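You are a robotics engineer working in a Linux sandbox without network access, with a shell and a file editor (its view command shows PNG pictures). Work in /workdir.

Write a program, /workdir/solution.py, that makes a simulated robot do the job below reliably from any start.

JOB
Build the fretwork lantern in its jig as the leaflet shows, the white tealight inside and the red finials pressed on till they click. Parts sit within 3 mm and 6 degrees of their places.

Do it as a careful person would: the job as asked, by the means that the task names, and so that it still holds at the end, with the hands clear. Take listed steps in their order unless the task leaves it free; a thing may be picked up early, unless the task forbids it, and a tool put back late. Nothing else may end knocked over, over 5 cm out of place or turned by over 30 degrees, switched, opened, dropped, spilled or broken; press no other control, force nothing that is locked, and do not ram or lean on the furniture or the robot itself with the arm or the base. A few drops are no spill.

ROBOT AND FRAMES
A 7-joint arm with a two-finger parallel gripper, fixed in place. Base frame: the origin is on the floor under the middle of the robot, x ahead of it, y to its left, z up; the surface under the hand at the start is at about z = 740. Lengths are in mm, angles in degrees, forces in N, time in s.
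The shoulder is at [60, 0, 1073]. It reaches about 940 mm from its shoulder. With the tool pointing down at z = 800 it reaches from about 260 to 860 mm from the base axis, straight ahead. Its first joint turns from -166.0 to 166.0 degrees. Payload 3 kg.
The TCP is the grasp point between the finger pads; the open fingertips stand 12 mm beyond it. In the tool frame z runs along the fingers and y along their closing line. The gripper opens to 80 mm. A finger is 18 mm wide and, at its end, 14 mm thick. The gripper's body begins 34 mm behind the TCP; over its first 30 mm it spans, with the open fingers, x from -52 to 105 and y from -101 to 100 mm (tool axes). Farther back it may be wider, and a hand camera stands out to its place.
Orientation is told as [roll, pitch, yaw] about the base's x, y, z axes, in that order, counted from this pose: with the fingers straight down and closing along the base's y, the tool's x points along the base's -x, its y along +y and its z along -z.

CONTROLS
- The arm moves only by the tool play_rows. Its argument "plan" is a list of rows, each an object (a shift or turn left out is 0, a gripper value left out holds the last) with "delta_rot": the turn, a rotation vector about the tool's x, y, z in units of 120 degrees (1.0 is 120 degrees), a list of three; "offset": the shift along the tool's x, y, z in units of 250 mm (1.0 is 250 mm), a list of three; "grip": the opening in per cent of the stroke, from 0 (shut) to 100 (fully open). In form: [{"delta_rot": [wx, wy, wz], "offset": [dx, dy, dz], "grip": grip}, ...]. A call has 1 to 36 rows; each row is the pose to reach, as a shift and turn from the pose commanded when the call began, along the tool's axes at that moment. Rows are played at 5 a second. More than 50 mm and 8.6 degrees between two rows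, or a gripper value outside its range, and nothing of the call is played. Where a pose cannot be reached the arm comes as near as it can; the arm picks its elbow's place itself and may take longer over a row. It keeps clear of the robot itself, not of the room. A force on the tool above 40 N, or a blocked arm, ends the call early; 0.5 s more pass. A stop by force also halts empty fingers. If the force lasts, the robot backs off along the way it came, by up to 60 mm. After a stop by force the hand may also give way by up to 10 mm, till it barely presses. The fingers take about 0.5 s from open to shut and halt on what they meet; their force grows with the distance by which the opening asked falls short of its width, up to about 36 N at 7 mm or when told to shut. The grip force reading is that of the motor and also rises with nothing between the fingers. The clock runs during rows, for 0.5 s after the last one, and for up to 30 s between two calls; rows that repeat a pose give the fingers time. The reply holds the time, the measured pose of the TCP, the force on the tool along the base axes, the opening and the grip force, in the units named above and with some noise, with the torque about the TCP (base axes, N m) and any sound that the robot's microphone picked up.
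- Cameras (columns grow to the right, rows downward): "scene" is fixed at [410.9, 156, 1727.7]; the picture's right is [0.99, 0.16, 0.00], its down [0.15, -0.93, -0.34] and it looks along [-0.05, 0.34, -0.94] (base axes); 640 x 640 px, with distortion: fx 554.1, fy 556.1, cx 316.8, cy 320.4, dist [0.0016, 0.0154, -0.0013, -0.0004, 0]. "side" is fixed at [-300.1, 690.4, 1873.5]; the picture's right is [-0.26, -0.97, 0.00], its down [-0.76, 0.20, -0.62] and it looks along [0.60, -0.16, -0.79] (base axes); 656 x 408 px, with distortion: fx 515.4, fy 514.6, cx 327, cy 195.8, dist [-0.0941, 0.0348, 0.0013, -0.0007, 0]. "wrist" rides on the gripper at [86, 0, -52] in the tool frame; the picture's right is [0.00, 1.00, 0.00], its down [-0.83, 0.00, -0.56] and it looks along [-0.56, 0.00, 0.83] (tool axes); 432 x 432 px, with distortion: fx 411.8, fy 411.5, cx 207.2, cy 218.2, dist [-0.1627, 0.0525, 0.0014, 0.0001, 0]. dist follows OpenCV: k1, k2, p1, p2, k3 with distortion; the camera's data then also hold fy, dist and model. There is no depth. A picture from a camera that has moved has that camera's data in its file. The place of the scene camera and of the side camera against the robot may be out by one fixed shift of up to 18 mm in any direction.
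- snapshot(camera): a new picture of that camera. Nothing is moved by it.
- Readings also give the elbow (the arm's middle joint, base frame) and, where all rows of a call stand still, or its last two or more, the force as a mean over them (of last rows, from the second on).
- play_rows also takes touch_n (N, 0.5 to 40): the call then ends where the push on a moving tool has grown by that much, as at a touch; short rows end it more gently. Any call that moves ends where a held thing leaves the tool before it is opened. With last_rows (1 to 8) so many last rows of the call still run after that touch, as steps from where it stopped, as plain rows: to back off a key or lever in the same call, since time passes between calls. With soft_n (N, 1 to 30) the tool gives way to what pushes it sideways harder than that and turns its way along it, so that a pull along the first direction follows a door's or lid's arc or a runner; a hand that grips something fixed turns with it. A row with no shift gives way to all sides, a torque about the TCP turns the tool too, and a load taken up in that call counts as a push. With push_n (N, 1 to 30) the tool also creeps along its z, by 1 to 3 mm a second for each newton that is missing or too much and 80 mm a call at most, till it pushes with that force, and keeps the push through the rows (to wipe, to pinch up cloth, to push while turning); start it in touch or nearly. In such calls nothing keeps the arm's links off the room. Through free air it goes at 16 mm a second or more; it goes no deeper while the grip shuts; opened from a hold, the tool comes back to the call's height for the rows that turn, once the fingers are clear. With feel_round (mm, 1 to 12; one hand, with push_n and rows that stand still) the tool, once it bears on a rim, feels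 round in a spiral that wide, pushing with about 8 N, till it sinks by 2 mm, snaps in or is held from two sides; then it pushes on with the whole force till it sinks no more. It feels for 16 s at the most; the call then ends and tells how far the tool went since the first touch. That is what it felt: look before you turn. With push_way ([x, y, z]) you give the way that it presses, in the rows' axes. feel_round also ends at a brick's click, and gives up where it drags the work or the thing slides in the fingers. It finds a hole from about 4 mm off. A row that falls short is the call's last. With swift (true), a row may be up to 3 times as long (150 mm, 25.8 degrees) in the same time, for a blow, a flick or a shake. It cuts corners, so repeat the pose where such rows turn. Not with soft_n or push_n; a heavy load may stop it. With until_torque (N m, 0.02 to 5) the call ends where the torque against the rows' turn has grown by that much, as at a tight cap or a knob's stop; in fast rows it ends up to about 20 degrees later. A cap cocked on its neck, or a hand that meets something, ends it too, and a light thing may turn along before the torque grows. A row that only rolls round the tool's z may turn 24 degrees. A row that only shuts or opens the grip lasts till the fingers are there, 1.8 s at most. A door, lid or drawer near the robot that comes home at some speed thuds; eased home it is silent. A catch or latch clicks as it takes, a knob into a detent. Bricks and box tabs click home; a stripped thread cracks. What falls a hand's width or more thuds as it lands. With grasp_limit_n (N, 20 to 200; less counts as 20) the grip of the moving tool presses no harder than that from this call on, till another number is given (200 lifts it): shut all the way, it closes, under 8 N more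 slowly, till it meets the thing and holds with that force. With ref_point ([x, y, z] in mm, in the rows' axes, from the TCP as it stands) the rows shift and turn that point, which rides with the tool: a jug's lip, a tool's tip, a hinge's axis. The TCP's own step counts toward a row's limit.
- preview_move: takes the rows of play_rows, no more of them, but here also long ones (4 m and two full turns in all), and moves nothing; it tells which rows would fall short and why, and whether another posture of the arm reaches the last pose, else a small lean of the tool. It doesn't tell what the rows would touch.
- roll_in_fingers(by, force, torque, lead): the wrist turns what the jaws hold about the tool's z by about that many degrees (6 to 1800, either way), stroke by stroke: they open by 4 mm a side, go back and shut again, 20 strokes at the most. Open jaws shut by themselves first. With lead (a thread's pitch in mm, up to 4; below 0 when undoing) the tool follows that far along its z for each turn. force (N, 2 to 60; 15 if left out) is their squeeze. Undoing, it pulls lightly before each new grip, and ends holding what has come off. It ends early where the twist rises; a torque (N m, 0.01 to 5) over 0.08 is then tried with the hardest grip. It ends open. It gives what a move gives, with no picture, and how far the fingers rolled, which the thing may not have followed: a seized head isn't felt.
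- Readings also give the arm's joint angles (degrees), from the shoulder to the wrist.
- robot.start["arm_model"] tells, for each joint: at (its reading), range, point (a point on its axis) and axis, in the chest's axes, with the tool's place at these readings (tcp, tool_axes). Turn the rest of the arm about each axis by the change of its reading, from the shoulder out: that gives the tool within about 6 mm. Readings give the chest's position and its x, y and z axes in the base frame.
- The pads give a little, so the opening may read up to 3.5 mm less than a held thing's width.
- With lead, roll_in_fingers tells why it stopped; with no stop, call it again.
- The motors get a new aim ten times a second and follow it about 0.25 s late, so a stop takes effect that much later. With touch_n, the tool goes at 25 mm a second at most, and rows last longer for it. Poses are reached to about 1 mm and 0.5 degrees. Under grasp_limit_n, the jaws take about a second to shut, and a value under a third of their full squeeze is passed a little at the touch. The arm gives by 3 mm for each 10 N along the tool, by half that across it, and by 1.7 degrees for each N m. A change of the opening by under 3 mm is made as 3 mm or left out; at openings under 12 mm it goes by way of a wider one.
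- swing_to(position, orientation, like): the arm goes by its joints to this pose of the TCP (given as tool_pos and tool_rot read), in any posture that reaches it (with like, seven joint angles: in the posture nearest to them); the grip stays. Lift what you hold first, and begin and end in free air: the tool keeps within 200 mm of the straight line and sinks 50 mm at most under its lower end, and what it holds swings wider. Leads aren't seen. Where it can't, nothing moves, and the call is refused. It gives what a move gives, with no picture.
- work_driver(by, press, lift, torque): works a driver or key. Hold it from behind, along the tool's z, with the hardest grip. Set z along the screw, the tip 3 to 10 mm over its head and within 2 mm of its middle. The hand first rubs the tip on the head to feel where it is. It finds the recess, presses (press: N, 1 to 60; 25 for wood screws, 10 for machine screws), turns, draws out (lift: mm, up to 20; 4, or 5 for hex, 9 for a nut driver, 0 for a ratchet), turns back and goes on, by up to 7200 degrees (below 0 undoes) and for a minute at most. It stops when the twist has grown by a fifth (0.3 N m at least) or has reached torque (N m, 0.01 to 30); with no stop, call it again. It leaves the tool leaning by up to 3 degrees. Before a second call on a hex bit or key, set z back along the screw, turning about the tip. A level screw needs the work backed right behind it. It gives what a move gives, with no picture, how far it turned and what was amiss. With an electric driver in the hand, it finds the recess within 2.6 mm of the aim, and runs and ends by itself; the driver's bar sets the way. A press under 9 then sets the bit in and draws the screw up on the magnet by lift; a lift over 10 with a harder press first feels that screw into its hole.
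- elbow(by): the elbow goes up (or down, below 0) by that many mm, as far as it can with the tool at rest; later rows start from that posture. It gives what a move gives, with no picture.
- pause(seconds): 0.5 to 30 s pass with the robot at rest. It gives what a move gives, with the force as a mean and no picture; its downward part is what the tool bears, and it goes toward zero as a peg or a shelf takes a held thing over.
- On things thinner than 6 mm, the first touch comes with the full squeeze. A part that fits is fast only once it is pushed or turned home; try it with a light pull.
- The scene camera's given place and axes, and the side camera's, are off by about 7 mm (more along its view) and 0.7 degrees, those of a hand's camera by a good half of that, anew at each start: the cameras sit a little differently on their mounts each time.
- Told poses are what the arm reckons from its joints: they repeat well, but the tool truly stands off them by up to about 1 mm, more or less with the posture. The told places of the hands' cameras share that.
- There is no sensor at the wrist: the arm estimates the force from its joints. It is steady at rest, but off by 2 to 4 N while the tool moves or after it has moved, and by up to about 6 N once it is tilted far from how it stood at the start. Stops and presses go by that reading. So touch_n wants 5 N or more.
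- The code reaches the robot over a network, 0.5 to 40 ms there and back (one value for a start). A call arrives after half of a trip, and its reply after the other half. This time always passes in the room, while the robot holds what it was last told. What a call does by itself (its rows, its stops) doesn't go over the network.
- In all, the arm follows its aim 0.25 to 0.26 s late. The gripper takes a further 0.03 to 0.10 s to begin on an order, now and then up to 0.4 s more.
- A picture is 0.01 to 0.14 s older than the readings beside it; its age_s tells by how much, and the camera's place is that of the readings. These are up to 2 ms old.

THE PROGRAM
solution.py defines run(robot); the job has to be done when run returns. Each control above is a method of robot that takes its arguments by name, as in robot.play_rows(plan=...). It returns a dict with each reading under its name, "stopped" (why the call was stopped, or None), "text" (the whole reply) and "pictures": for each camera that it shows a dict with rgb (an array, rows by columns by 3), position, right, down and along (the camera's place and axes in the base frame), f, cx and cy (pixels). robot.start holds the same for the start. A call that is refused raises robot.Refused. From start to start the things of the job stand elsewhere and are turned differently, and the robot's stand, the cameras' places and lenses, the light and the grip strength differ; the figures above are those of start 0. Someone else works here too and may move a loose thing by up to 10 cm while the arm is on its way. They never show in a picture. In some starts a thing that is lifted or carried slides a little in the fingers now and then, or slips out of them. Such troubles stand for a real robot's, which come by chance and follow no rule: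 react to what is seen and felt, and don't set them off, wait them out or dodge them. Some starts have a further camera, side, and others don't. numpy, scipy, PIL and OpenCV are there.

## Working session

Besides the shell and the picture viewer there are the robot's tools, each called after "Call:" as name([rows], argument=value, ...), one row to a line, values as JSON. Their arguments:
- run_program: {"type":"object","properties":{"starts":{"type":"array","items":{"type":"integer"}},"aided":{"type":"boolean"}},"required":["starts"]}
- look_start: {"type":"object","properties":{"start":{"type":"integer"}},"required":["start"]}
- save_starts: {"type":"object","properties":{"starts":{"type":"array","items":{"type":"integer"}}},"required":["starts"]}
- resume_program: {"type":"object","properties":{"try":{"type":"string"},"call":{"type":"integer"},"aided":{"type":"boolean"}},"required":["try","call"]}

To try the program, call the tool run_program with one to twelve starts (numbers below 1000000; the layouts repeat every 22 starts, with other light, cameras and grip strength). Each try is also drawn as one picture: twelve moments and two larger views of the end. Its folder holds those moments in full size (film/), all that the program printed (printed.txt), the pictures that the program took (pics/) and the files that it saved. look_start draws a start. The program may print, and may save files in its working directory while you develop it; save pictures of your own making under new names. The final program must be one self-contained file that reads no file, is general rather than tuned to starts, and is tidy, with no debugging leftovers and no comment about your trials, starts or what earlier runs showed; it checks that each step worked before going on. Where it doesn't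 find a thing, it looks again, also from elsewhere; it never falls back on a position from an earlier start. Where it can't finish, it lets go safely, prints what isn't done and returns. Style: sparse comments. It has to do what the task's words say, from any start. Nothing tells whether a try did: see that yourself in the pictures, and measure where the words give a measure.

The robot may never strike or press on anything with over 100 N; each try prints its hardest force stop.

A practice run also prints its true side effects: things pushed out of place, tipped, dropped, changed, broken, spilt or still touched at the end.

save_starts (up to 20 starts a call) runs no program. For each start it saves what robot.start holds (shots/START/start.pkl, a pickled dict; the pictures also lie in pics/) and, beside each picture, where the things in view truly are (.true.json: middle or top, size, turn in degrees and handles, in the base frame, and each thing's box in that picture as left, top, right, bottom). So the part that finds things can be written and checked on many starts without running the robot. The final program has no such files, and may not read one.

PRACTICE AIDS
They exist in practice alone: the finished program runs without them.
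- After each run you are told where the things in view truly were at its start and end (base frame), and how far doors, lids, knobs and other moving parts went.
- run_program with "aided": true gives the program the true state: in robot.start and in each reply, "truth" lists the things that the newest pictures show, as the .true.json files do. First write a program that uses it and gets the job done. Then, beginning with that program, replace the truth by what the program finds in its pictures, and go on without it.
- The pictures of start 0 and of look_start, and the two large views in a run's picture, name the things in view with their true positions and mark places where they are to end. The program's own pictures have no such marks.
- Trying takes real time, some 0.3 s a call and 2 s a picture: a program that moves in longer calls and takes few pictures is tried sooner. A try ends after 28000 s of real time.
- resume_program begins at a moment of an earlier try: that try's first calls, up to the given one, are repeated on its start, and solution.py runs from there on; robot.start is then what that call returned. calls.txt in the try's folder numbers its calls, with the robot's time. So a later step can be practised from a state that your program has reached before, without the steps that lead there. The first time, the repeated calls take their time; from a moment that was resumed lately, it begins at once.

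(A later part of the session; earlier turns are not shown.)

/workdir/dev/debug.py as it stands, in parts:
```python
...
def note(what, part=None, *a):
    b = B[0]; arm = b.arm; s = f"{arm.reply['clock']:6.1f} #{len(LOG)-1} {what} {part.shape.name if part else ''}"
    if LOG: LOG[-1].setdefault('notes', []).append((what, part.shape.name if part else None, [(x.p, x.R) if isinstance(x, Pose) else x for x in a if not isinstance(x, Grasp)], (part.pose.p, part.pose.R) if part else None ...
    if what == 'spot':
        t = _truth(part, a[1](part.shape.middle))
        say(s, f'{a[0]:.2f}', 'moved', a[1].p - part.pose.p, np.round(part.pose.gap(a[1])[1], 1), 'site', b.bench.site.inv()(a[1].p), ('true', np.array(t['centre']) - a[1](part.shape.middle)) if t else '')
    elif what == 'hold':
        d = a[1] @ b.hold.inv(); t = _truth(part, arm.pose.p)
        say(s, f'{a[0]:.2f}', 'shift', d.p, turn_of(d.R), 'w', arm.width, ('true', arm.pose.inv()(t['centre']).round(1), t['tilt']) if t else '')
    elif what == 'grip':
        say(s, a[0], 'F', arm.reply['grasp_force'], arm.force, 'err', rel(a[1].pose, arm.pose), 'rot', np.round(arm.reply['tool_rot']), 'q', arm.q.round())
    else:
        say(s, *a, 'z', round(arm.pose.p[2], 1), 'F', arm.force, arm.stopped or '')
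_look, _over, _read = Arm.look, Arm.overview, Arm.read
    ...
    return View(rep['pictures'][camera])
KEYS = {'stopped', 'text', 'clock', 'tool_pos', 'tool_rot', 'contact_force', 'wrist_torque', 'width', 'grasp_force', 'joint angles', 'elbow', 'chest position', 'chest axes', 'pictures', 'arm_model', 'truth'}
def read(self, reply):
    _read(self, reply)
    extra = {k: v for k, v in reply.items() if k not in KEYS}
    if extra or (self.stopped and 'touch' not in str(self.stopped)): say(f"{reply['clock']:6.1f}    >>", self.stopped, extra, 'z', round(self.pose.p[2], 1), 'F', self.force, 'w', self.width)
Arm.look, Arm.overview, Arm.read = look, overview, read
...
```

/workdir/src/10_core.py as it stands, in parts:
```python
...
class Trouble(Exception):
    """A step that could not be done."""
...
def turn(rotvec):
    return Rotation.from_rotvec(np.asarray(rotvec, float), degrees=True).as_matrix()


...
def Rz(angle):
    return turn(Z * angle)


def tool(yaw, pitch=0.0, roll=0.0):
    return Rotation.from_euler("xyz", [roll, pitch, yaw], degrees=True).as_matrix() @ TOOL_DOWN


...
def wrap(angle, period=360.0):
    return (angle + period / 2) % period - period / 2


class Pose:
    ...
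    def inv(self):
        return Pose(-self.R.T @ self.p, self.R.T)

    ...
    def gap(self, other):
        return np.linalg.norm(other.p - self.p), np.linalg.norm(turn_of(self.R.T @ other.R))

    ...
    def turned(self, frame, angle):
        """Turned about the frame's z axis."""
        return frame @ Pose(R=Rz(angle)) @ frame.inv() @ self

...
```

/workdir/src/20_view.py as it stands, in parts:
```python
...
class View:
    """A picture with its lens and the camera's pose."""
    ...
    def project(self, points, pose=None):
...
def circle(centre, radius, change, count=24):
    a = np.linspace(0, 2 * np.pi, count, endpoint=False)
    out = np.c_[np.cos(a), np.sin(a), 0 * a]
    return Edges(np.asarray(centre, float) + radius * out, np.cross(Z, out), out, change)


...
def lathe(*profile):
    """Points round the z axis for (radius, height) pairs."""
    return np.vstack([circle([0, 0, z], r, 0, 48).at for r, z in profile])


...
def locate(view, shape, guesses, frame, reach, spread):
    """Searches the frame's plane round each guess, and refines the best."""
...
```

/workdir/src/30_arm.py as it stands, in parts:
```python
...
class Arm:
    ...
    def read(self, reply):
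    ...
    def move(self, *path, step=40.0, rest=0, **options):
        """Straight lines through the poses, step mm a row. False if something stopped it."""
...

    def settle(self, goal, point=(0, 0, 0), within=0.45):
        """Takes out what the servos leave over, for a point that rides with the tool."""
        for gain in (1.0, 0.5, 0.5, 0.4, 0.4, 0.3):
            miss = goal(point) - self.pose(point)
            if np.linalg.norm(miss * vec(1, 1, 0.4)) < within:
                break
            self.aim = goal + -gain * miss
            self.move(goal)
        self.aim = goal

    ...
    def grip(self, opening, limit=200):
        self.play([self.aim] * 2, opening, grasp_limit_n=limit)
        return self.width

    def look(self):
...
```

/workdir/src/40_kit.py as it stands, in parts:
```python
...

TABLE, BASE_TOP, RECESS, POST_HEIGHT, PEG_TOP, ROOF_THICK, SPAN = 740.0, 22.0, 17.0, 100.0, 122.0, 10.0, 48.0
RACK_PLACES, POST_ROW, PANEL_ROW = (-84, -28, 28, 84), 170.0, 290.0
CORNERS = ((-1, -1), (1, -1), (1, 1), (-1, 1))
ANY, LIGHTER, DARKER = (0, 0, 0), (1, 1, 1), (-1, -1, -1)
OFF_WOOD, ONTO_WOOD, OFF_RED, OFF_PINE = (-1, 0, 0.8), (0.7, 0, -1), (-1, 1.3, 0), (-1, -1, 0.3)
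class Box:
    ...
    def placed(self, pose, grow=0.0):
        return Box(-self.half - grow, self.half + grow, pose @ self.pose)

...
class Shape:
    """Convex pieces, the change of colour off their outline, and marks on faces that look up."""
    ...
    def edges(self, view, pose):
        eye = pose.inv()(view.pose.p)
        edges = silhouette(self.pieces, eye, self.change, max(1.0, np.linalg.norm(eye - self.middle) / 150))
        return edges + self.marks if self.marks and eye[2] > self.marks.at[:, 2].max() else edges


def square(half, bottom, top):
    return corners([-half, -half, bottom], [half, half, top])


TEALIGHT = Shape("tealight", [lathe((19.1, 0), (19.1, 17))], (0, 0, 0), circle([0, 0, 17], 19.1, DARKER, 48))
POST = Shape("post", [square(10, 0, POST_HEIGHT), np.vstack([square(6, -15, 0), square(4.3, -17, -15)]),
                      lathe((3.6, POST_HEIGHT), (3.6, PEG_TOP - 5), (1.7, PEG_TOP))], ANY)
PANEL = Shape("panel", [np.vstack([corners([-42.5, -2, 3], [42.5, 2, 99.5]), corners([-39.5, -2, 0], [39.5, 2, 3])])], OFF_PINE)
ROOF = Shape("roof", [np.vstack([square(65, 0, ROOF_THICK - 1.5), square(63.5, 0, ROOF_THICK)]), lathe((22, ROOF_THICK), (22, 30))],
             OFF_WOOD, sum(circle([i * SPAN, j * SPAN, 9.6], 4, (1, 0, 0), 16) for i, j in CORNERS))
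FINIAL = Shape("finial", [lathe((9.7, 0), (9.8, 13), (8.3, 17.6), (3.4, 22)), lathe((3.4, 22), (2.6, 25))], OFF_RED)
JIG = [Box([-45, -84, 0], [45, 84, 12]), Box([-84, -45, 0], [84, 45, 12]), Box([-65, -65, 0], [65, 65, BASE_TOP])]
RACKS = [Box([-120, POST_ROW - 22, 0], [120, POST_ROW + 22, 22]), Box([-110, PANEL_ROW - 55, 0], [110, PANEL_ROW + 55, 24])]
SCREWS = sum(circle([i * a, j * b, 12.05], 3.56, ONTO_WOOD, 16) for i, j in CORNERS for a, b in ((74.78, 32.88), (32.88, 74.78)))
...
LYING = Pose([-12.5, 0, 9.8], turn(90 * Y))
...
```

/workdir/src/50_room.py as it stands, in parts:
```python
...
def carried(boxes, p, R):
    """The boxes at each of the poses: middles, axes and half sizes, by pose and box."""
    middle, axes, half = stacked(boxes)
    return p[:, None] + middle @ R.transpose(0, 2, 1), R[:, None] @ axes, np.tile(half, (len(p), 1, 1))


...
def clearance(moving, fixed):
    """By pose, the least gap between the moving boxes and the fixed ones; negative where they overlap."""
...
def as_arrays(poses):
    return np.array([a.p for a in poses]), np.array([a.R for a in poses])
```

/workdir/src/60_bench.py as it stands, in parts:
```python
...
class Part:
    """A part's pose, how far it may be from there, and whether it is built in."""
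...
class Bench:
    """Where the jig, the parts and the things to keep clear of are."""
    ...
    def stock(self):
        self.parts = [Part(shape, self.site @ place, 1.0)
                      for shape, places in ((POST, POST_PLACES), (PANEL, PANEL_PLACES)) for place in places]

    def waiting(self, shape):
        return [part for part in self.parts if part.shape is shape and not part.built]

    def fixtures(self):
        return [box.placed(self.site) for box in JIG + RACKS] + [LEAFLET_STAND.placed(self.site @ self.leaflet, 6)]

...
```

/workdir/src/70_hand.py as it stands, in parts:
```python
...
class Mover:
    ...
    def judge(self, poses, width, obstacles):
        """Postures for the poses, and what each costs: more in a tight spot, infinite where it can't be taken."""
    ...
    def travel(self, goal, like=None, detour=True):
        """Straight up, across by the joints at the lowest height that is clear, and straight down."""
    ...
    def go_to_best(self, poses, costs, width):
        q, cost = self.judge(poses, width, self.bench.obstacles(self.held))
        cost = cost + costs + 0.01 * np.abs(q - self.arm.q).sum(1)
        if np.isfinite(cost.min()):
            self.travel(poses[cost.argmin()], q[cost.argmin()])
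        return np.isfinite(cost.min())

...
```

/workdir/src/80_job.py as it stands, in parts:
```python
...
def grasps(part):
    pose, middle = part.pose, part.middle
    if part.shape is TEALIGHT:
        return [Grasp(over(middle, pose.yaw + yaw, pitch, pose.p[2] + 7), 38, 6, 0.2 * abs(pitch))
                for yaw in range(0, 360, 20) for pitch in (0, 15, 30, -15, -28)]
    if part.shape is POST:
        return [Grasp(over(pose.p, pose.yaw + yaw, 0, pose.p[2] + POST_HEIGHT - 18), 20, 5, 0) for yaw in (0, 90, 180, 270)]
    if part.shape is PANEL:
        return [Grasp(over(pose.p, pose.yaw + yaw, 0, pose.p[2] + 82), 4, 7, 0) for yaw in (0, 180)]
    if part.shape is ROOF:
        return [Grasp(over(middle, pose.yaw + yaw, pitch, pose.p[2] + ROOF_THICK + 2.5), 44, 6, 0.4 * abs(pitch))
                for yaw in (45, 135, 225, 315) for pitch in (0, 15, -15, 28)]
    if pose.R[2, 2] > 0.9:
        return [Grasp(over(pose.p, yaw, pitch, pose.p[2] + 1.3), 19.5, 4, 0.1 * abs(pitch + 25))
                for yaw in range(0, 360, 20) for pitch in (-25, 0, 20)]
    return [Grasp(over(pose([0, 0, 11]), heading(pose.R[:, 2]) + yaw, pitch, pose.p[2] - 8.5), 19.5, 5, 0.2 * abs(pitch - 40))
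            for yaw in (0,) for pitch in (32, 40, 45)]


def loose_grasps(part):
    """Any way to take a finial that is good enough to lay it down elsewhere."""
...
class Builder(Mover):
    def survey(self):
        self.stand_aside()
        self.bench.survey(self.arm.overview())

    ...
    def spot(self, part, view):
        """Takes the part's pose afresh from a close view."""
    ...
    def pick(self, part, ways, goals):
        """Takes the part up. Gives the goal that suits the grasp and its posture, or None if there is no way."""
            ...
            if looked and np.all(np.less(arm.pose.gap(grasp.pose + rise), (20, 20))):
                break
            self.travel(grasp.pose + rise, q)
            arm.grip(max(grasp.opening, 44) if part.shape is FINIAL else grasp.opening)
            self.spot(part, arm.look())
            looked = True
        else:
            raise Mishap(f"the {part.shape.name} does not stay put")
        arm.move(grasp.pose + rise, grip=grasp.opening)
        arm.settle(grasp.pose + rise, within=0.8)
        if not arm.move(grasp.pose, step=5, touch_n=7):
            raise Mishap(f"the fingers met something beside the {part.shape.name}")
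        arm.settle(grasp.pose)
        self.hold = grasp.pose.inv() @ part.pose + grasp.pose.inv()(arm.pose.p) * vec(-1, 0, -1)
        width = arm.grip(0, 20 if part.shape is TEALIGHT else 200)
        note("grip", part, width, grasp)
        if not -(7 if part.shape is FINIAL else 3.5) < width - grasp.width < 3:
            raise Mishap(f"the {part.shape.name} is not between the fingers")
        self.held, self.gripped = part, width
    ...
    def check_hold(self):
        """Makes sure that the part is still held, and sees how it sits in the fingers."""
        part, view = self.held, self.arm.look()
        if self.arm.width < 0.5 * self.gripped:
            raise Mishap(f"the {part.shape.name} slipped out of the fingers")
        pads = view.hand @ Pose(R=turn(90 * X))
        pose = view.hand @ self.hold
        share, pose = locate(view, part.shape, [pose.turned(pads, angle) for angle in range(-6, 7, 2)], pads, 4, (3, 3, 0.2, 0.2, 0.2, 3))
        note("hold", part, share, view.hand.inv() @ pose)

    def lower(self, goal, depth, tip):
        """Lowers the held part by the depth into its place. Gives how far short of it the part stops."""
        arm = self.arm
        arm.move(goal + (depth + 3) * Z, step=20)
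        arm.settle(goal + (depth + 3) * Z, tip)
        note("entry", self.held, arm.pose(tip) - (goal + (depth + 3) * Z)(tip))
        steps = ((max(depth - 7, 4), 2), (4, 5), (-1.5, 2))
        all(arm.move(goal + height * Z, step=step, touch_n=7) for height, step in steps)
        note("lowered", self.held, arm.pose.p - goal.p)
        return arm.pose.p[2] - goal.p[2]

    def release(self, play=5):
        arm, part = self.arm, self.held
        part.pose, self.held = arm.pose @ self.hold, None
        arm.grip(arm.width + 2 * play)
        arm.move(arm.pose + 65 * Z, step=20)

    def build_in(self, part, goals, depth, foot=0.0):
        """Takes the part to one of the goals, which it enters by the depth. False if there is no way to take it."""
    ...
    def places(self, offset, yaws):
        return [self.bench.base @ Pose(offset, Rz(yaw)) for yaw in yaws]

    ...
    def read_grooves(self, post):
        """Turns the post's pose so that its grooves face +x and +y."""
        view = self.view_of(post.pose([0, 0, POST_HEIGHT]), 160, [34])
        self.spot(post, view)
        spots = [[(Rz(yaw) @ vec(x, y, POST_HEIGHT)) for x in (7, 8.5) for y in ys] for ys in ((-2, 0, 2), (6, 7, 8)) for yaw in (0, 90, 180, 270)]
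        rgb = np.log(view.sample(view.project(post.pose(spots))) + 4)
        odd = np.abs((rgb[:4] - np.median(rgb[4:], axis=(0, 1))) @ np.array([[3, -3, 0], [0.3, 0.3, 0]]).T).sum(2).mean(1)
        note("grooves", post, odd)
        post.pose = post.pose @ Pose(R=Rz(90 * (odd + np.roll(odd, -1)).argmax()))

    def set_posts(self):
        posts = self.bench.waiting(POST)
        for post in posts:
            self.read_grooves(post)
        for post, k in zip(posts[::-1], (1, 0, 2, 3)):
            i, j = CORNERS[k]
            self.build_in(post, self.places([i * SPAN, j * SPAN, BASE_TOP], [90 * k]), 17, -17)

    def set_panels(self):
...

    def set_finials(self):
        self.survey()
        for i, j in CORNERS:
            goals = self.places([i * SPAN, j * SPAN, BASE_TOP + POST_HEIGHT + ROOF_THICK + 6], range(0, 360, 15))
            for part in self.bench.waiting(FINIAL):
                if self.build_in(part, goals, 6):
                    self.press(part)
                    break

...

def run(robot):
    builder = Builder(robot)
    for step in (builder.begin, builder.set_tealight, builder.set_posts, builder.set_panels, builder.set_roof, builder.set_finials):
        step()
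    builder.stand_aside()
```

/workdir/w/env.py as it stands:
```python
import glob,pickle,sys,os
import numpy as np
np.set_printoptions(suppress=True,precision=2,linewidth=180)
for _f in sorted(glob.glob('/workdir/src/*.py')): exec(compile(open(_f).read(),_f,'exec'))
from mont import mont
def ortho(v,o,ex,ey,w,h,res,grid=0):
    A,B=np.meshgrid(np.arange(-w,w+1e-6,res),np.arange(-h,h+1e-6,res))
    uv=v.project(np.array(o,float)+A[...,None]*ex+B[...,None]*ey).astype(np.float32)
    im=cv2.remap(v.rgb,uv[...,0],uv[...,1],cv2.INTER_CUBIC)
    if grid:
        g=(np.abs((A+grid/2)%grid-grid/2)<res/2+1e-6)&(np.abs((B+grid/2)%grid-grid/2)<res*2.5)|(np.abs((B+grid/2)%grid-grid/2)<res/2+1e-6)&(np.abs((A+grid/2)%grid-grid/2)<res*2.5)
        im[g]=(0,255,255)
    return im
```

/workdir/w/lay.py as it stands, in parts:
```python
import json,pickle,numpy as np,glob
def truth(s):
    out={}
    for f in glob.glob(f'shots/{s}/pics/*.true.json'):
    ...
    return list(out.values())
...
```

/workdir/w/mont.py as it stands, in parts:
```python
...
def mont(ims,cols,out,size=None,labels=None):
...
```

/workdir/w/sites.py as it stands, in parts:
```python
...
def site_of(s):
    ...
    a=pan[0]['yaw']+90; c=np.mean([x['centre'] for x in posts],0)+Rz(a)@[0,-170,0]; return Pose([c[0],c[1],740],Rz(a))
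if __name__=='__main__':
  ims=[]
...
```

View /workdir/runs/009_start1/film.png

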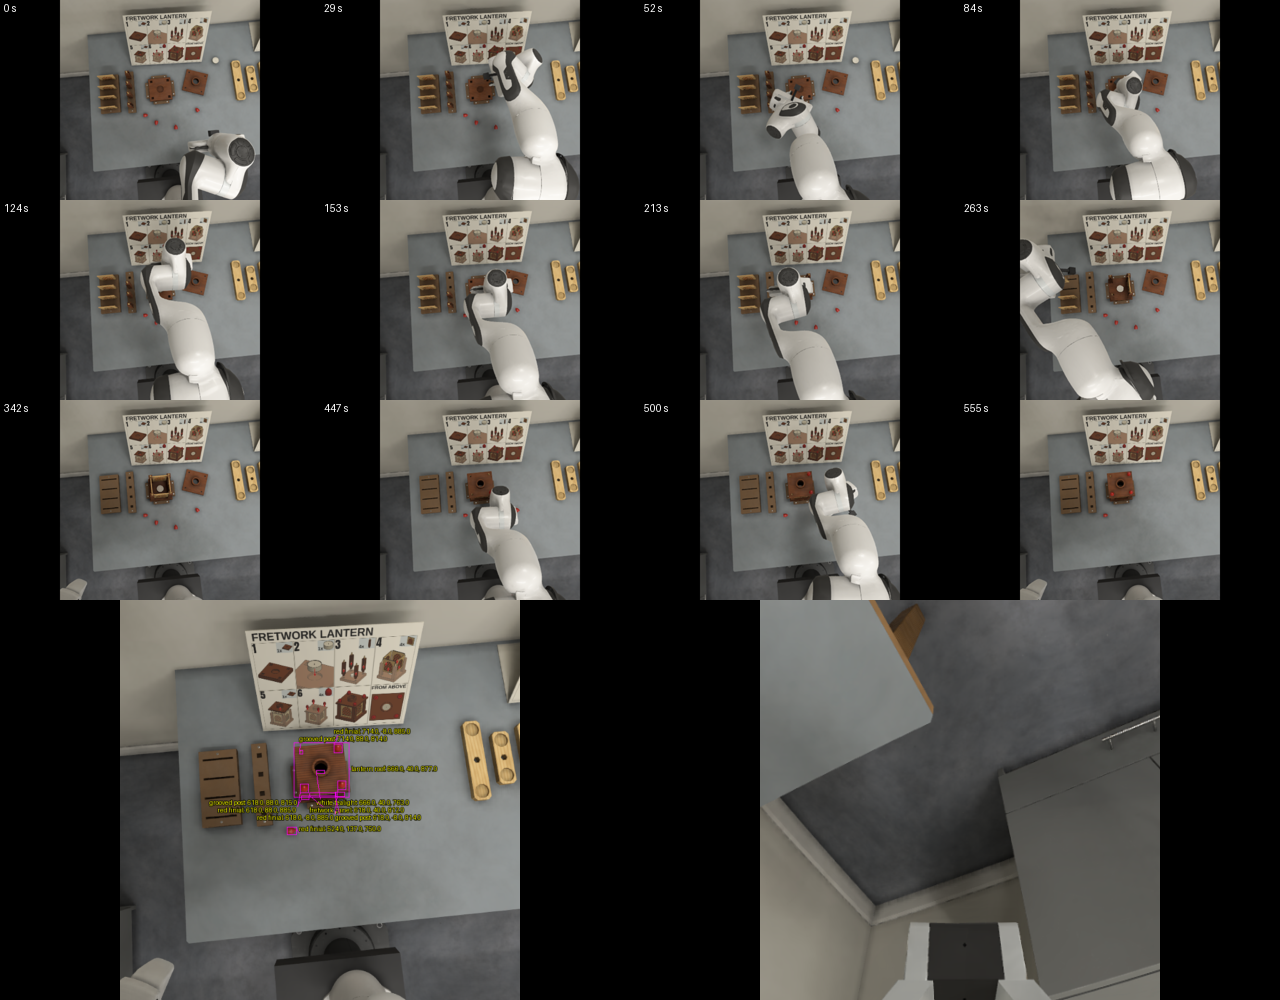

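```bash
cd /workdir && sed -i "s/^KEYS = {/KEYS = {'mean force', \"joints allow a turn about the tool's z of\", /; s/'touch' not in str(self.stopped)/'as much as was asked' not in str(self.stopped)/; s/arm.stopped or '')/'STOP' if arm.stopped else '')/" dev/debug.py && grep -v '>>' runs/009_start1/notes.txt | grep -E 'panel|roof' | grep -v entry | cut -c1-150; cat > w/show.py <<'E'
from env import *
SH={s.name:s for s in (TEALIGHT,POST,PANEL,ROOF,FINIAL)}
def load(run):
    D=pickle.load(open(glob.glob(f'/workdir/runs/{run}*/log.pkl')[0],'rb')); V=[]
    for l in D['log']:
        v=View(l['pic']); v.l=l
        if 'cam' in l: v.pose=Pose(*l['cam']); v.hand=Pose(*l['hand']); v.hidden=l['hidden']; v.width=l['width']
        V.append(v)
    return D,V
def dots(im,v,pts,col,k):
    for u in v.project(pts): cv2.circle(im,tuple(np.rint((u+.5)*k-.5).astype(int).tolist()),1,col,-1)
def draw(v,size):
    k=size/v.rgb.shape[0]; im=cv2.resize(v.rgb,(size,size),interpolation=cv2.INTER_CUBIC)
    for what,name,a,pp in v.l.get('notes',[]):
        if what in('spot','hold','check') and len(a)>1:
            P=Pose(*a[1]); P=v.hand@P if what=='hold' else P
            dots(im,v,P(SH[name].edges(v,P).at[::2]),(0,255,255),k)
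    return im
if __name__=='__main__':
    D,V=load(sys.argv[1]); idx=list(eval(sys.argv[2])); size=int(sys.argv[4])
    mont([draw(V[i],size) for i in idx],int(sys.argv[3]),'/workdir/w/a.png',None,idx)
E
python3 w/show.py 009 "[13,16,21,22,25,33,35,36,37,38,45,52,53,54,55,62,63,64,65,66]" 5 390
```

```text
 217.2 #35 spot panel 0.90 moved [-0.75  0.52 -0.  ] 0.1 site [ 83.24 290.52   4.  ] ('true', array([-0.04,  0.26,  0.51]))
 226.6 #35 grip panel 3.5 F 26.0 [-1.4 -1.1  1.6] err [-0.49 -0.53 -0.16  0.26  0.06  0.39] rot [-1.  0. 90.] q [ 25.  56.   1.  67.  -2.  57. -63.]
 227.7 #36 hold panel 0.86 shift [-0.63  0.02  0.53] [-0.24  0.18 -0.  ] w 3.5 ('true', array([-0.2,  1. , 44.1]), 0)
 233.3 #37 hold panel 0.68 shift [ 0.28  0.07 -0.33] [-0.11 -0.37 -0.13] w 3.5 ('true', array([-0.2,  0.8, 44.8]), 0)
 241.4 #37 lowered panel [ 0.65 -0.11  0.03] z 855.9 F [-1.6  0.6  4.7] 
 249.1 #39 spot panel 0.90 moved [-0.65  0.31  0.  ] 0.1 site [ 27.35 290.3    4.  ] ('true', array([-0.14,  0.35,  0.51]))
 259.3 #39 grip panel 3.5 F 26.7 [-0.5 -0.7 -0.2] err [-0.3  -0.02  0.14  0.07 -0.4   0.61] rot [-0. -0. 90.] q [ 26.  45.   2.  86.  -2.  48. -61.]
 260.4 #40 hold panel 0.76 shift [-0.29 -0.06  0.41] [-0.06  0.6   0.07] w 3.5 ('true', array([ 0. , -0.1, 43.6]), 0)
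 266.7 #41 hold panel 0.78 shift [-0.43  0.11  0.76] [-0.12  0.84 -0.14] w 3.5 ('true', array([ 0.2,  0.4, 44.1]), 1)
 276.3 #41 lowered panel [ 1.09 -0.31  0.73] z 855.9 F [-1.  -0.4  4.2] 
 283.2 #43 spot panel 0.84 moved [-0.67  0.11  0.  ] 0.0 site [-28.67 290.11   4.  ] ('true', array([-0.12,  0.41,  0.51]))
 289.2 #43 grip panel 3.5 F 26.0 [ 0.6 -0.3  0.9] err [-0.09 -0.15 -0.27 -0.22 -0.07  0.27] rot [-0.  0. 90.] q [ 30.  38.  -0. 100.   0.  42. -60.]
 290.3 #44 hold panel 0.91 shift [ 0.58 -0.12 -0.61] [ 0.16 -0.1   0.04] w 3.5 ('true', array([ 0.1,  0.5, 43.7]), 0)
 296.2 #45 hold panel 0.80 shift [ 0.9  -0.11 -0.83] [0.05 0.11 0.03] w 3.5 ('true', array([-0.3, -0.1, 44.1]), 0)
 306.6 #45 lowered panel [ 1.21 -0.25  0.13] z 856.1 F [-1.1 -1.   5.9] 
 312.6 #47 spot panel 0.81 moved [-0.84  0.43 -0.  ] 0.0 site [-84.84 290.43   4.  ] ('true', array([ 0.05, -0.04,  0.51]))
 318.4 #47 grip panel 3.5 F 25.7 [ 1.1 -1.4  1.1] err [-0.62 -0.55 -0.06  0.29 -0.04  0.06] rot [-1.  0. 90.] q [ 32.  31.   0. 112.  -1.  36. -57.]
 319.5 #48 hold panel 0.85 shift [-0.55  0.11  2.7 ] [-0.53  0.69 -0.05] w 3.5 ('true', array([-0.1,  1.2, 43.9]), 1)
 324.6 #49 hold panel 0.74 shift [-0.48  0.2  -0.6 ] [-0.43  1.55 -0.02] w 3.5 ('true', array([ 0.4,  0.4, 44.1]), 0)
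 335.4 #49 lowered panel [ 0.91 -0.67  0.72] z 855.8 F [-1.8 -1.6  5.5] 
 348.5 #52 spot roof 0.99 moved [ 0.28  2.05 -0.  ] 0.1 site [  24.85 -209.27   -0.  ] ('true', array([ 0.56,  0.92, 10.26]))
 360.3 #52 grip roof 46.2 F 25.8 [0.6 0.  3.8] err [-0.2  -0.16 -0.47 -0.25 -0.15  0.13] rot [  0.  14. -65.] q [-18.  48.   1.  92.  13.  51.  38.]
 361.4 #53 hold roof 0.93 shift [ 0.09 -0.13 -0.36] [ 0.06 -0.04  0.13] w 46.2 ('true', array([-2.6,  0.2, 11. ]), 0)
 367.4 #54 hold roof 0.93 shift [-0.13 -0.04  0.12] [0.03 0.32 0.03] w 46.2 ('true', array([-2.7,  0.3, 11.3]), 0)
 374.0 #54 lowered roof [ 0.48 -0.11 -0.09] z 888.4 F [ 0.2 -0.1  3.1] 
```

View /workdir/w/a.png

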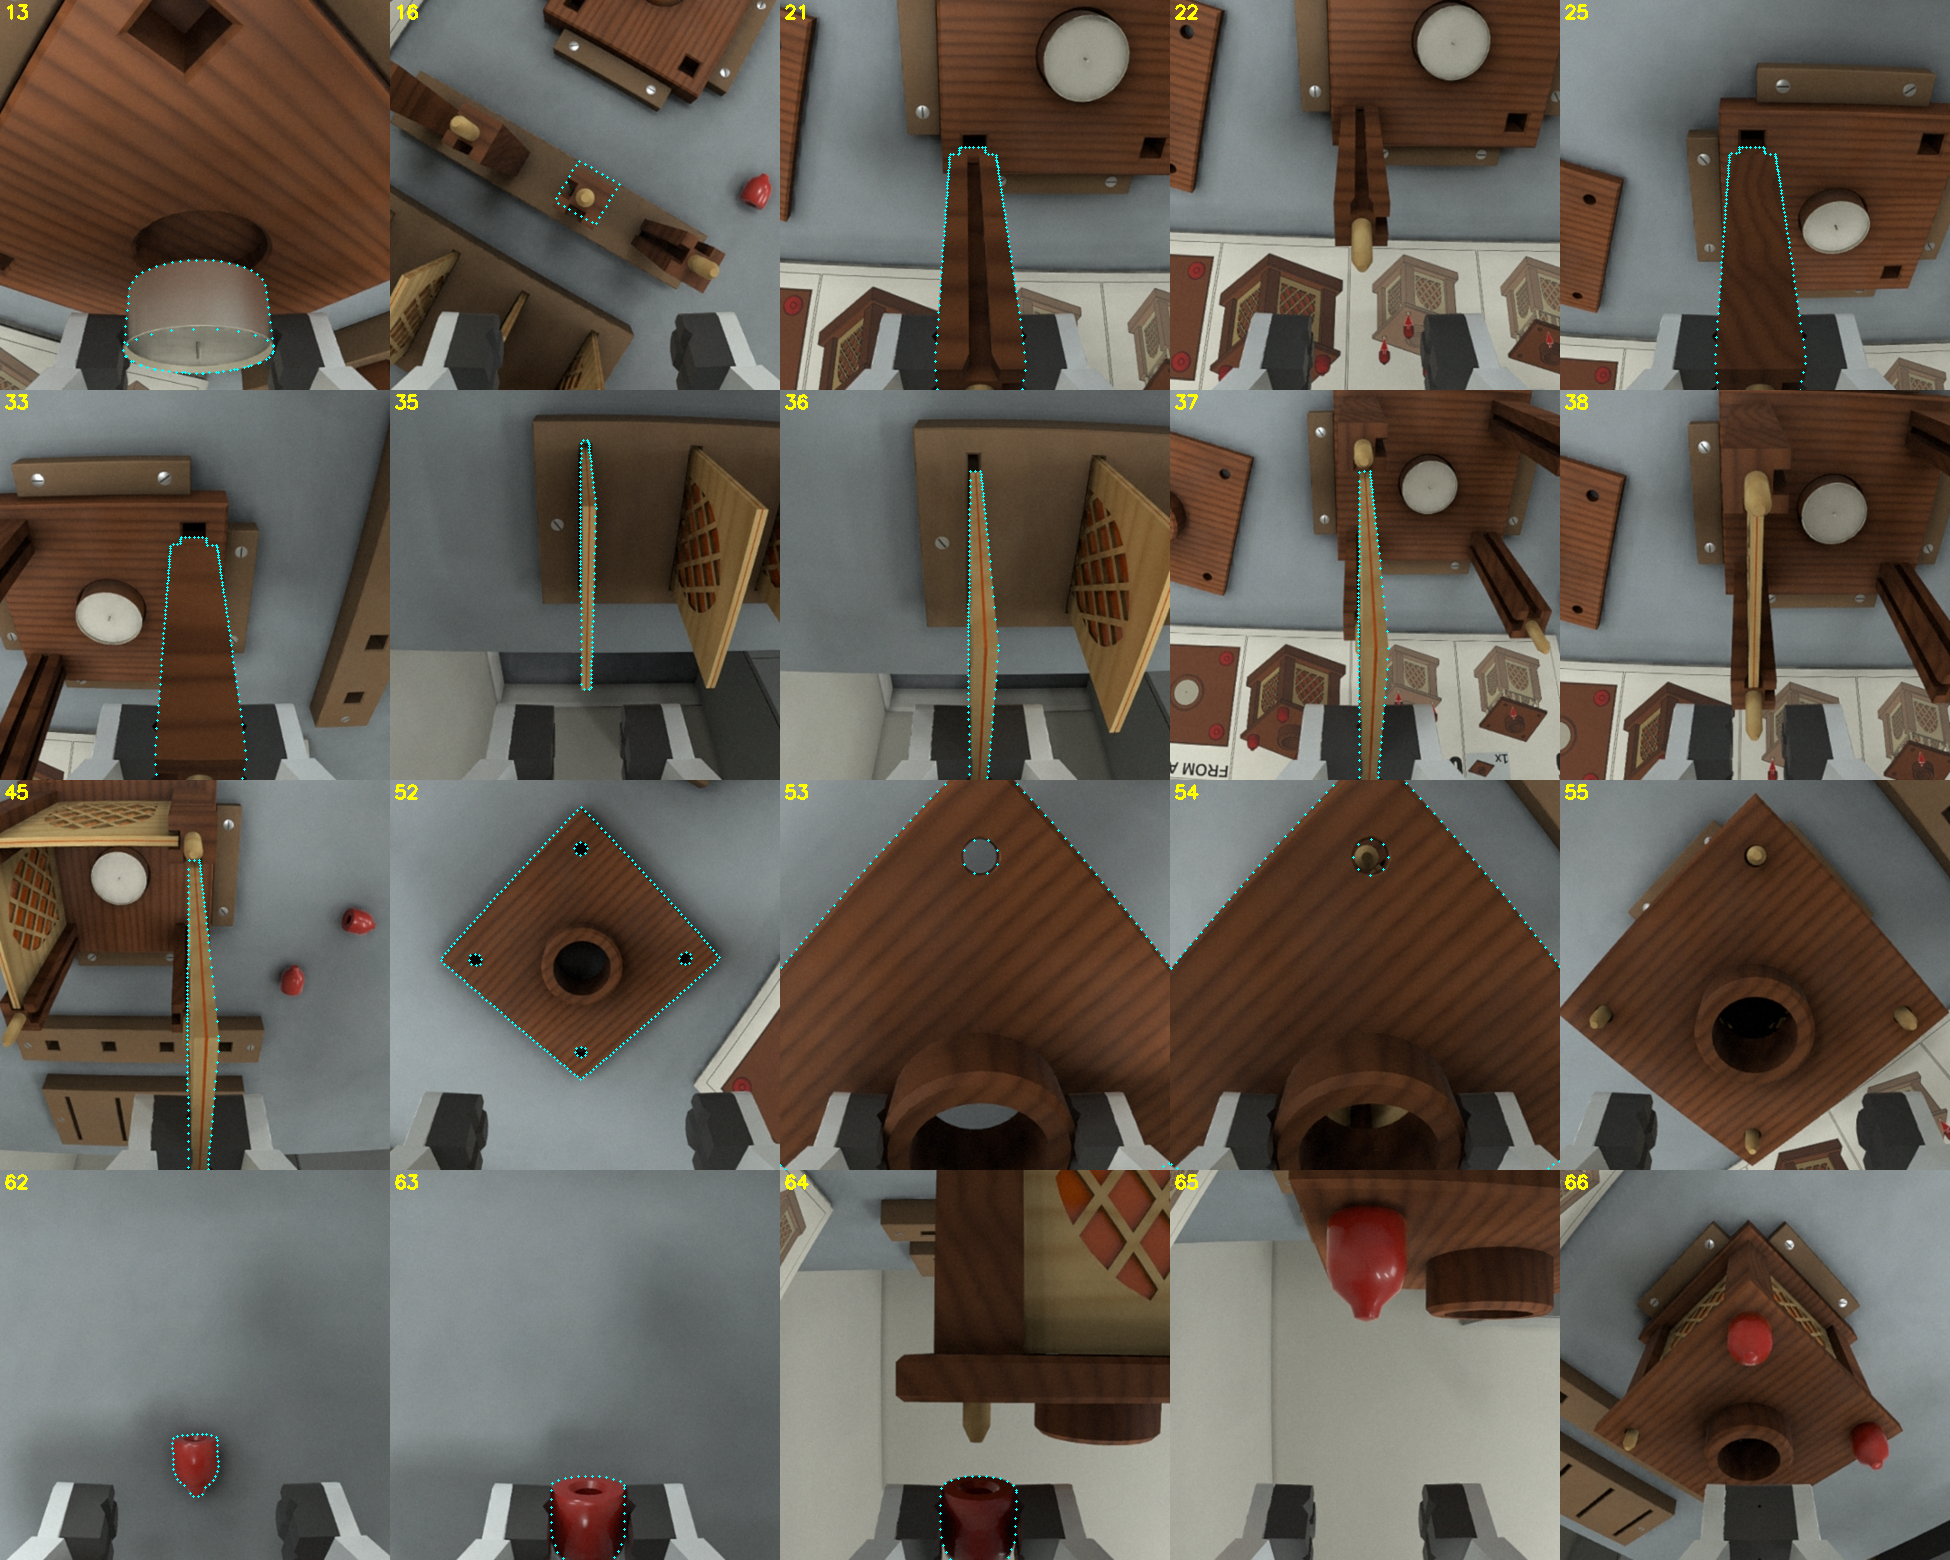

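```bash
cd /workdir && python3 - <<'E'
p='src/40_kit.py'; s=open(p).read()
s=s.replace('740.0, 22.0, 17.0, 100.0','740.0, 22.0, 14.5, 100.0')
s=s.replace('lathe((22, ROOF_THICK), (22, 30))','lathe((23.3, ROOF_THICK), (23.3, 28.5), (22, 30))')
s=s.replace('''POST = Shape("post", [square(10, 0, POST_HEIGHT), np.vstack([square(6, -15, 0), square(4.3, -17, -15)]),
                      lathe((3.6, POST_HEIGHT), (3.6, PEG_TOP - 5), (1.7, PEG_TOP))], ANY)''','''PEG = Shape("peg", [lathe((3.6, POST_HEIGHT), (3.6, PEG_TOP - 5), (1.7, PEG_TOP))], OFF_PINE)
POST = Shape("post", [square(10, 0, POST_HEIGHT), np.vstack([square(6, -15, 0), square(4.3, -17, -15)]), *PEG.pieces], ANY)''')
open(p,'w').write(s)

p='src/30_arm.py'; s=open(p).read()
s=s.replace("for gain in (1.0, 0.5, 0.5, 0.4, 0.4, 0.3):","for gain in (1.0, 0.6, 0.5, 0.4):").replace('within=0.45','within=0.6')
open(p,'w').write(s)

p='src/80_job.py'; s=open(p).read()
s=s.replace('''44, 6, 0.4 * abs(pitch))
                for yaw in (45, 135, 225, 315) for pitch in (0, 15, -15, 28)]''','''46.5, 5,
                      0.5 * abs(pitch) + 0.2 * abs(wrap(yaw - 45, 90))) for yaw in range(0, 360, 15) for pitch in (0, 15, -15, 28)]''')
s=s.replace('''        arm.move(grasp.pose + rise, grip=grasp.opening)
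        arm.settle(grasp.pose + rise, within=0.8)
''','''        arm.move(grasp.pose + rise, grip=grasp.opening, rest=1)
''')
a=s.index('        pads = view.hand'); b=s.index('    def lower')
s=s[:a]+'''        pads, expected = view.hand @ Pose(R=turn(90 * X)), view.hand @ self.hold
        share, pose = locate(view, part.shape, [expected.turned(pads, angle) for angle in range(-21, 22, 3)], pads, 12, (3, 3, 0.2, 0.2, 0.2, 3))
        note("hold", part, share, view.hand.inv() @ pose)
        far, round_by = expected.gap(pose)
        if share > 0.5 and (far > 2.5 or round_by > 5):
            note("SLID", part)
            self.hold = view.hand.inv() @ pose

'''+s[b:]
s=s.replace('''        all(arm.move(goal + height * Z, step=step, touch_n=7) for height, step in steps)
''','''        all(arm.move(goal + height * Z, step=step, touch_n=7) for height, step in (steps if depth > 13 else steps[2:]))
''')
s=s.replace('''        self.spot(post, view)
        spots''','''        post.pose = locate(view, PEG, [post.pose], post.pose + POST_HEIGHT * Z, 4, (5, 5, 0.01, 0.01, 0.01, 0.01))[1]
        spots''')
a=s.index('    def set_finials'); b=s.index('def run(')
s=s[:a]+'''    def lay_aside(self, part):
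        """Moves a finial to a free spot where it can be taken the right way. False if there is no way."""
        bench = self.bench
        obstacles = bench.obstacles(part) + [LANTERN.placed(bench.base)]
        spots = [bench.site @ Pose([x, y, 0]) for x in (-140, -175, -210) for y in range(-240, 241, 40)]
        room = clearance(carried([Box([-14, -14, 0], [14, 14, 20])], *as_arrays(spots)), obstacles)
        laid = [Part(FINIAL, spot @ Pose(R=Rz(yaw)) @ LYING, 0) for spot, gap in zip(spots, room) if gap > 25 for yaw in range(0, 360, 45)]
        cost = self.judge([grasps(finial)[1].pose for finial in laid], 45, obstacles)[1] if laid else []
        cost += 0.02 * np.array([np.linalg.norm(finial.middle - part.middle) for finial in laid])
        plan = self.pick(part, loose_grasps, [laid[i].pose for i in np.argsort(cost)[:16] if np.isfinite(cost[i])])
        if plan:
            goal, q = plan
            self.travel(goal @ self.hold.inv() + 25 * Z, q)
            self.check_hold()
            self.arm.move(goal @ self.hold.inv() + 0.3 * Z, step=4, touch_n=7)
            self.release(3)
            part.pose, part.slack = goal, 3.0
        return bool(plan)

    def free_finials(self):
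        """Takes away the finials that the finished lantern would shut in."""
        bench = self.bench
        for part in bench.waiting(FINIAL):
            later = bench.fixtures() + bench.others + [LANTERN.placed(bench.base)]
            options = loose_grasps(part)
            cost = self.judge([grasp.pose for grasp in options], 36, later)[1] + [grasp.cost for grasp in options]
            if cost.min() > 25:
                note("shut in", part, bench.site.inv()(part.middle), cost.min())
                self.lay_aside(part)

    def set_finials(self):
        self.survey()
        for i, j in CORNERS:
            goals = self.places([i * SPAN, j * SPAN, BASE_TOP + POST_HEIGHT + ROOF_THICK + 6], range(0, 360, 15))
            for _ in range(3):
                part = next((part for part in self.bench.waiting(FINIAL) if self.build_in(part, goals, 6)), None)
                if part:
                    self.press(part)
                    break
                if not any(self.lay_aside(part) for part in self.bench.waiting(FINIAL)):
                    raise Trouble("no finial can be reached")

    def press(self, part):
        arm = self.arm
        part.pose = part.pose + -6 * Z
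        seated = part.pose([0, 0, 25 + 12])
        arm.grip(0)
        self.go_to_best([Pose(seated + 10 * Z, tool(self.bench.site.yaw + yaw)) for yaw in range(0, 360, 45)], 0, 0)
        above = arm.aim
        for force in (19, 26, 33):
            arm.move(above + -28 * Z, step=1, touch_n=force)
            note("press", part, arm.reply.get("heard"), arm.pose.p - seated)
            if arm.reply.get("heard"):
                break
            arm.move(above)
        arm.move(above + 55 * Z)
        arm.look()


'''+s[b:]
s=s.replace('''            i, j = CORNERS[k]
''','''            i, j = CORNERS[k]
            self.free_finials()
''')
open(p,'w').write(s)
p='src/40_kit.py'; s=open(p).read()
s=s.replace('RACKS = [','LANTERN = Box([-66, -66, 0], [66, 66, 157])\nRACKS = [',1)
open(p,'w').write(s)
E
./mk; cat > w/t.py <<'E'
from env import *
from sites import site_of
import time
def note(*a): pass
class Rb: pass
for s in range(21):
    st=pickle.load(open(f'shots/{s}/start.pkl','rb')); v=View(st['pictures']['scene']); T=site_of(s)
    b=Bench(v); b.site=b.base=T; b.stock(); b.survey(v); r=Rb(); r.start=st; m=Builder(r); m.bench=b; o=[]
    def best(opts,obs,w): return (m.judge([g.pose for g in opts],w,obs)[1]+[g.cost for g in opts]).min()
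    t0=time.time()
    for p in b.waiting(FINIAL):
        later=b.fixtures()+b.others+[LANTERN.placed(b.base)]
        o.append(f"({T.inv()(p.middle)[0]:.0f},{T.inv()(p.middle)[1]:.0f}) {best(loose_grasps(p),b.obstacles(p),34):.0f}/{best(loose_grasps(p),later,36):.0f}/{best(grasps(p),later,30):.0f}")
    for p in b.waiting(TEALIGHT)+b.waiting(ROOF): o.append(f"{p.shape.name[:3]} {best(grasps(p),b.obstacles(p)+([LANTERN.placed(b.base)] if p.shape is ROOF else []),56):.0f}")
    print(s,'; '.join(o),round(time.time()-t0,1))
E
python3 w/t.py
```

```text
1163 solution.py
0 (112,71) 24/inf/inf; (125,-188) 10/25/inf; (96,-260) 10/4/inf; (137,-251) 14/18/inf; tea 0; roo 0 0.6
1 (-142,99) 2/6/inf; (-190,41) 0/0/8; (-227,-68) 2/2/7; (-141,-202) 0/0/14; tea 3; roo 10 0.7
2 (-107,76) 2/28/inf; (94,-260) 2/2/inf; (80,-322) 3/3/inf; (-96,-336) 0/0/5; tea 0; roo 0 0.7
3 (-19,-100) 23/inf/inf; (-145,-79) 0/8/inf; (122,-321) 5/0/4; (174,-348) 4/4/inf; tea 10; roo 3 0.6
4 (104,119) inf/inf/inf; (98,-138) 2/24/inf; (-24,-198) 0/4/1; (82,-340) 16/14/13; tea 0; roo 0 0.6
5 (-26,-102) 13/inf/inf; (108,113) inf/inf/inf; (87,-234) 4/4/4; (173,-270) inf/inf/inf; tea 0; roo 0 0.5
6 (-60,-117) 4/7/inf; (-6,-135) 0/14/inf; (98,-144) 0/13/10; (56,-320) 0/0/3; tea inf; roo 0 0.6
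7 (106,-83) 1/inf/inf; (124,111) inf/inf/inf; (-12,-167) 0/4/inf; (-129,-369) 0/0/6; tea 0; roo 2 0.6
8 (-141,-66) 0/10/inf; (-166,9) 0/8/inf; (85,-222) 0/4/inf; (88,-329) 0/0/10; tea 19; roo 7 0.7
9 (125,46) 14/inf/inf; (84,-137) 0/26/inf; (132,-263) 14/11/inf; (21,-338) 1/0/inf; tea 0; roo 9 0.6
10 (-63,-117) 0/12/inf; (100,104) 38/inf/inf; (-115,-154) 0/10/inf; (-105,-319) 0/0/2; tea 0; roo 1 0.5
11 (-127,94) 8/2/6; (48,-202) 0/4/4; (31,-274) 0/0/inf; (174,-380) 11/11/inf; tea 0; roo 0 0.5
12 (-122,41) 0/13/inf; (88,-115) 4/9/inf; (97,-232) 0/9/inf; (234,-266) inf/inf/inf; tea 0; roo 0 0.5
13 (-102,-93) 0/23/inf; (56,-271) 0/0/inf; (121,-273) 0/0/3; (221,-214) inf/inf/inf; tea 0; roo 4 0.7
14 (-131,74) 3/3/inf; (227,-124) inf/inf/inf; (156,-291) 4/9/inf; (147,-407) inf/inf/inf; tea 0; roo 0 0.6
15 (139,-182) 16/27/inf; (-89,-243) 0/0/1; (145,232) inf/17/inf; (-17,-311) 0/0/4; tea 0; roo 0 0.6
16 (29,-130) 4/9/inf; (140,-11) 0/inf/inf; (76,-129) 0/16/inf; (113,-334) 0/0/2; tea 0; roo 1 0.6
17 (129,-53) 3/inf/inf; (-13,-164) 0/13/inf; (125,-206) 6/8/inf; (212,-320) 31/31/inf; tea 0; roo 1 0.3
18 (-30,-162) 0/4/1; (-19,-295) 0/0/10; (58,-366) 4/4/inf; (130,-398) inf/inf/inf; tea 0; roo 1 0.6
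19 (108,-50) 11/inf/inf; (55,-128) 0/29/inf; (124,108) inf/inf/inf; (-113,-267) 0/0/5; tea 3; roo 0 0.6
20 (-125,-33) 0/7/inf; (103,-98) 10/inf/inf; (18,-157) 0/11/9; (-184,11) 0/0/inf; tea 14 0.4
```

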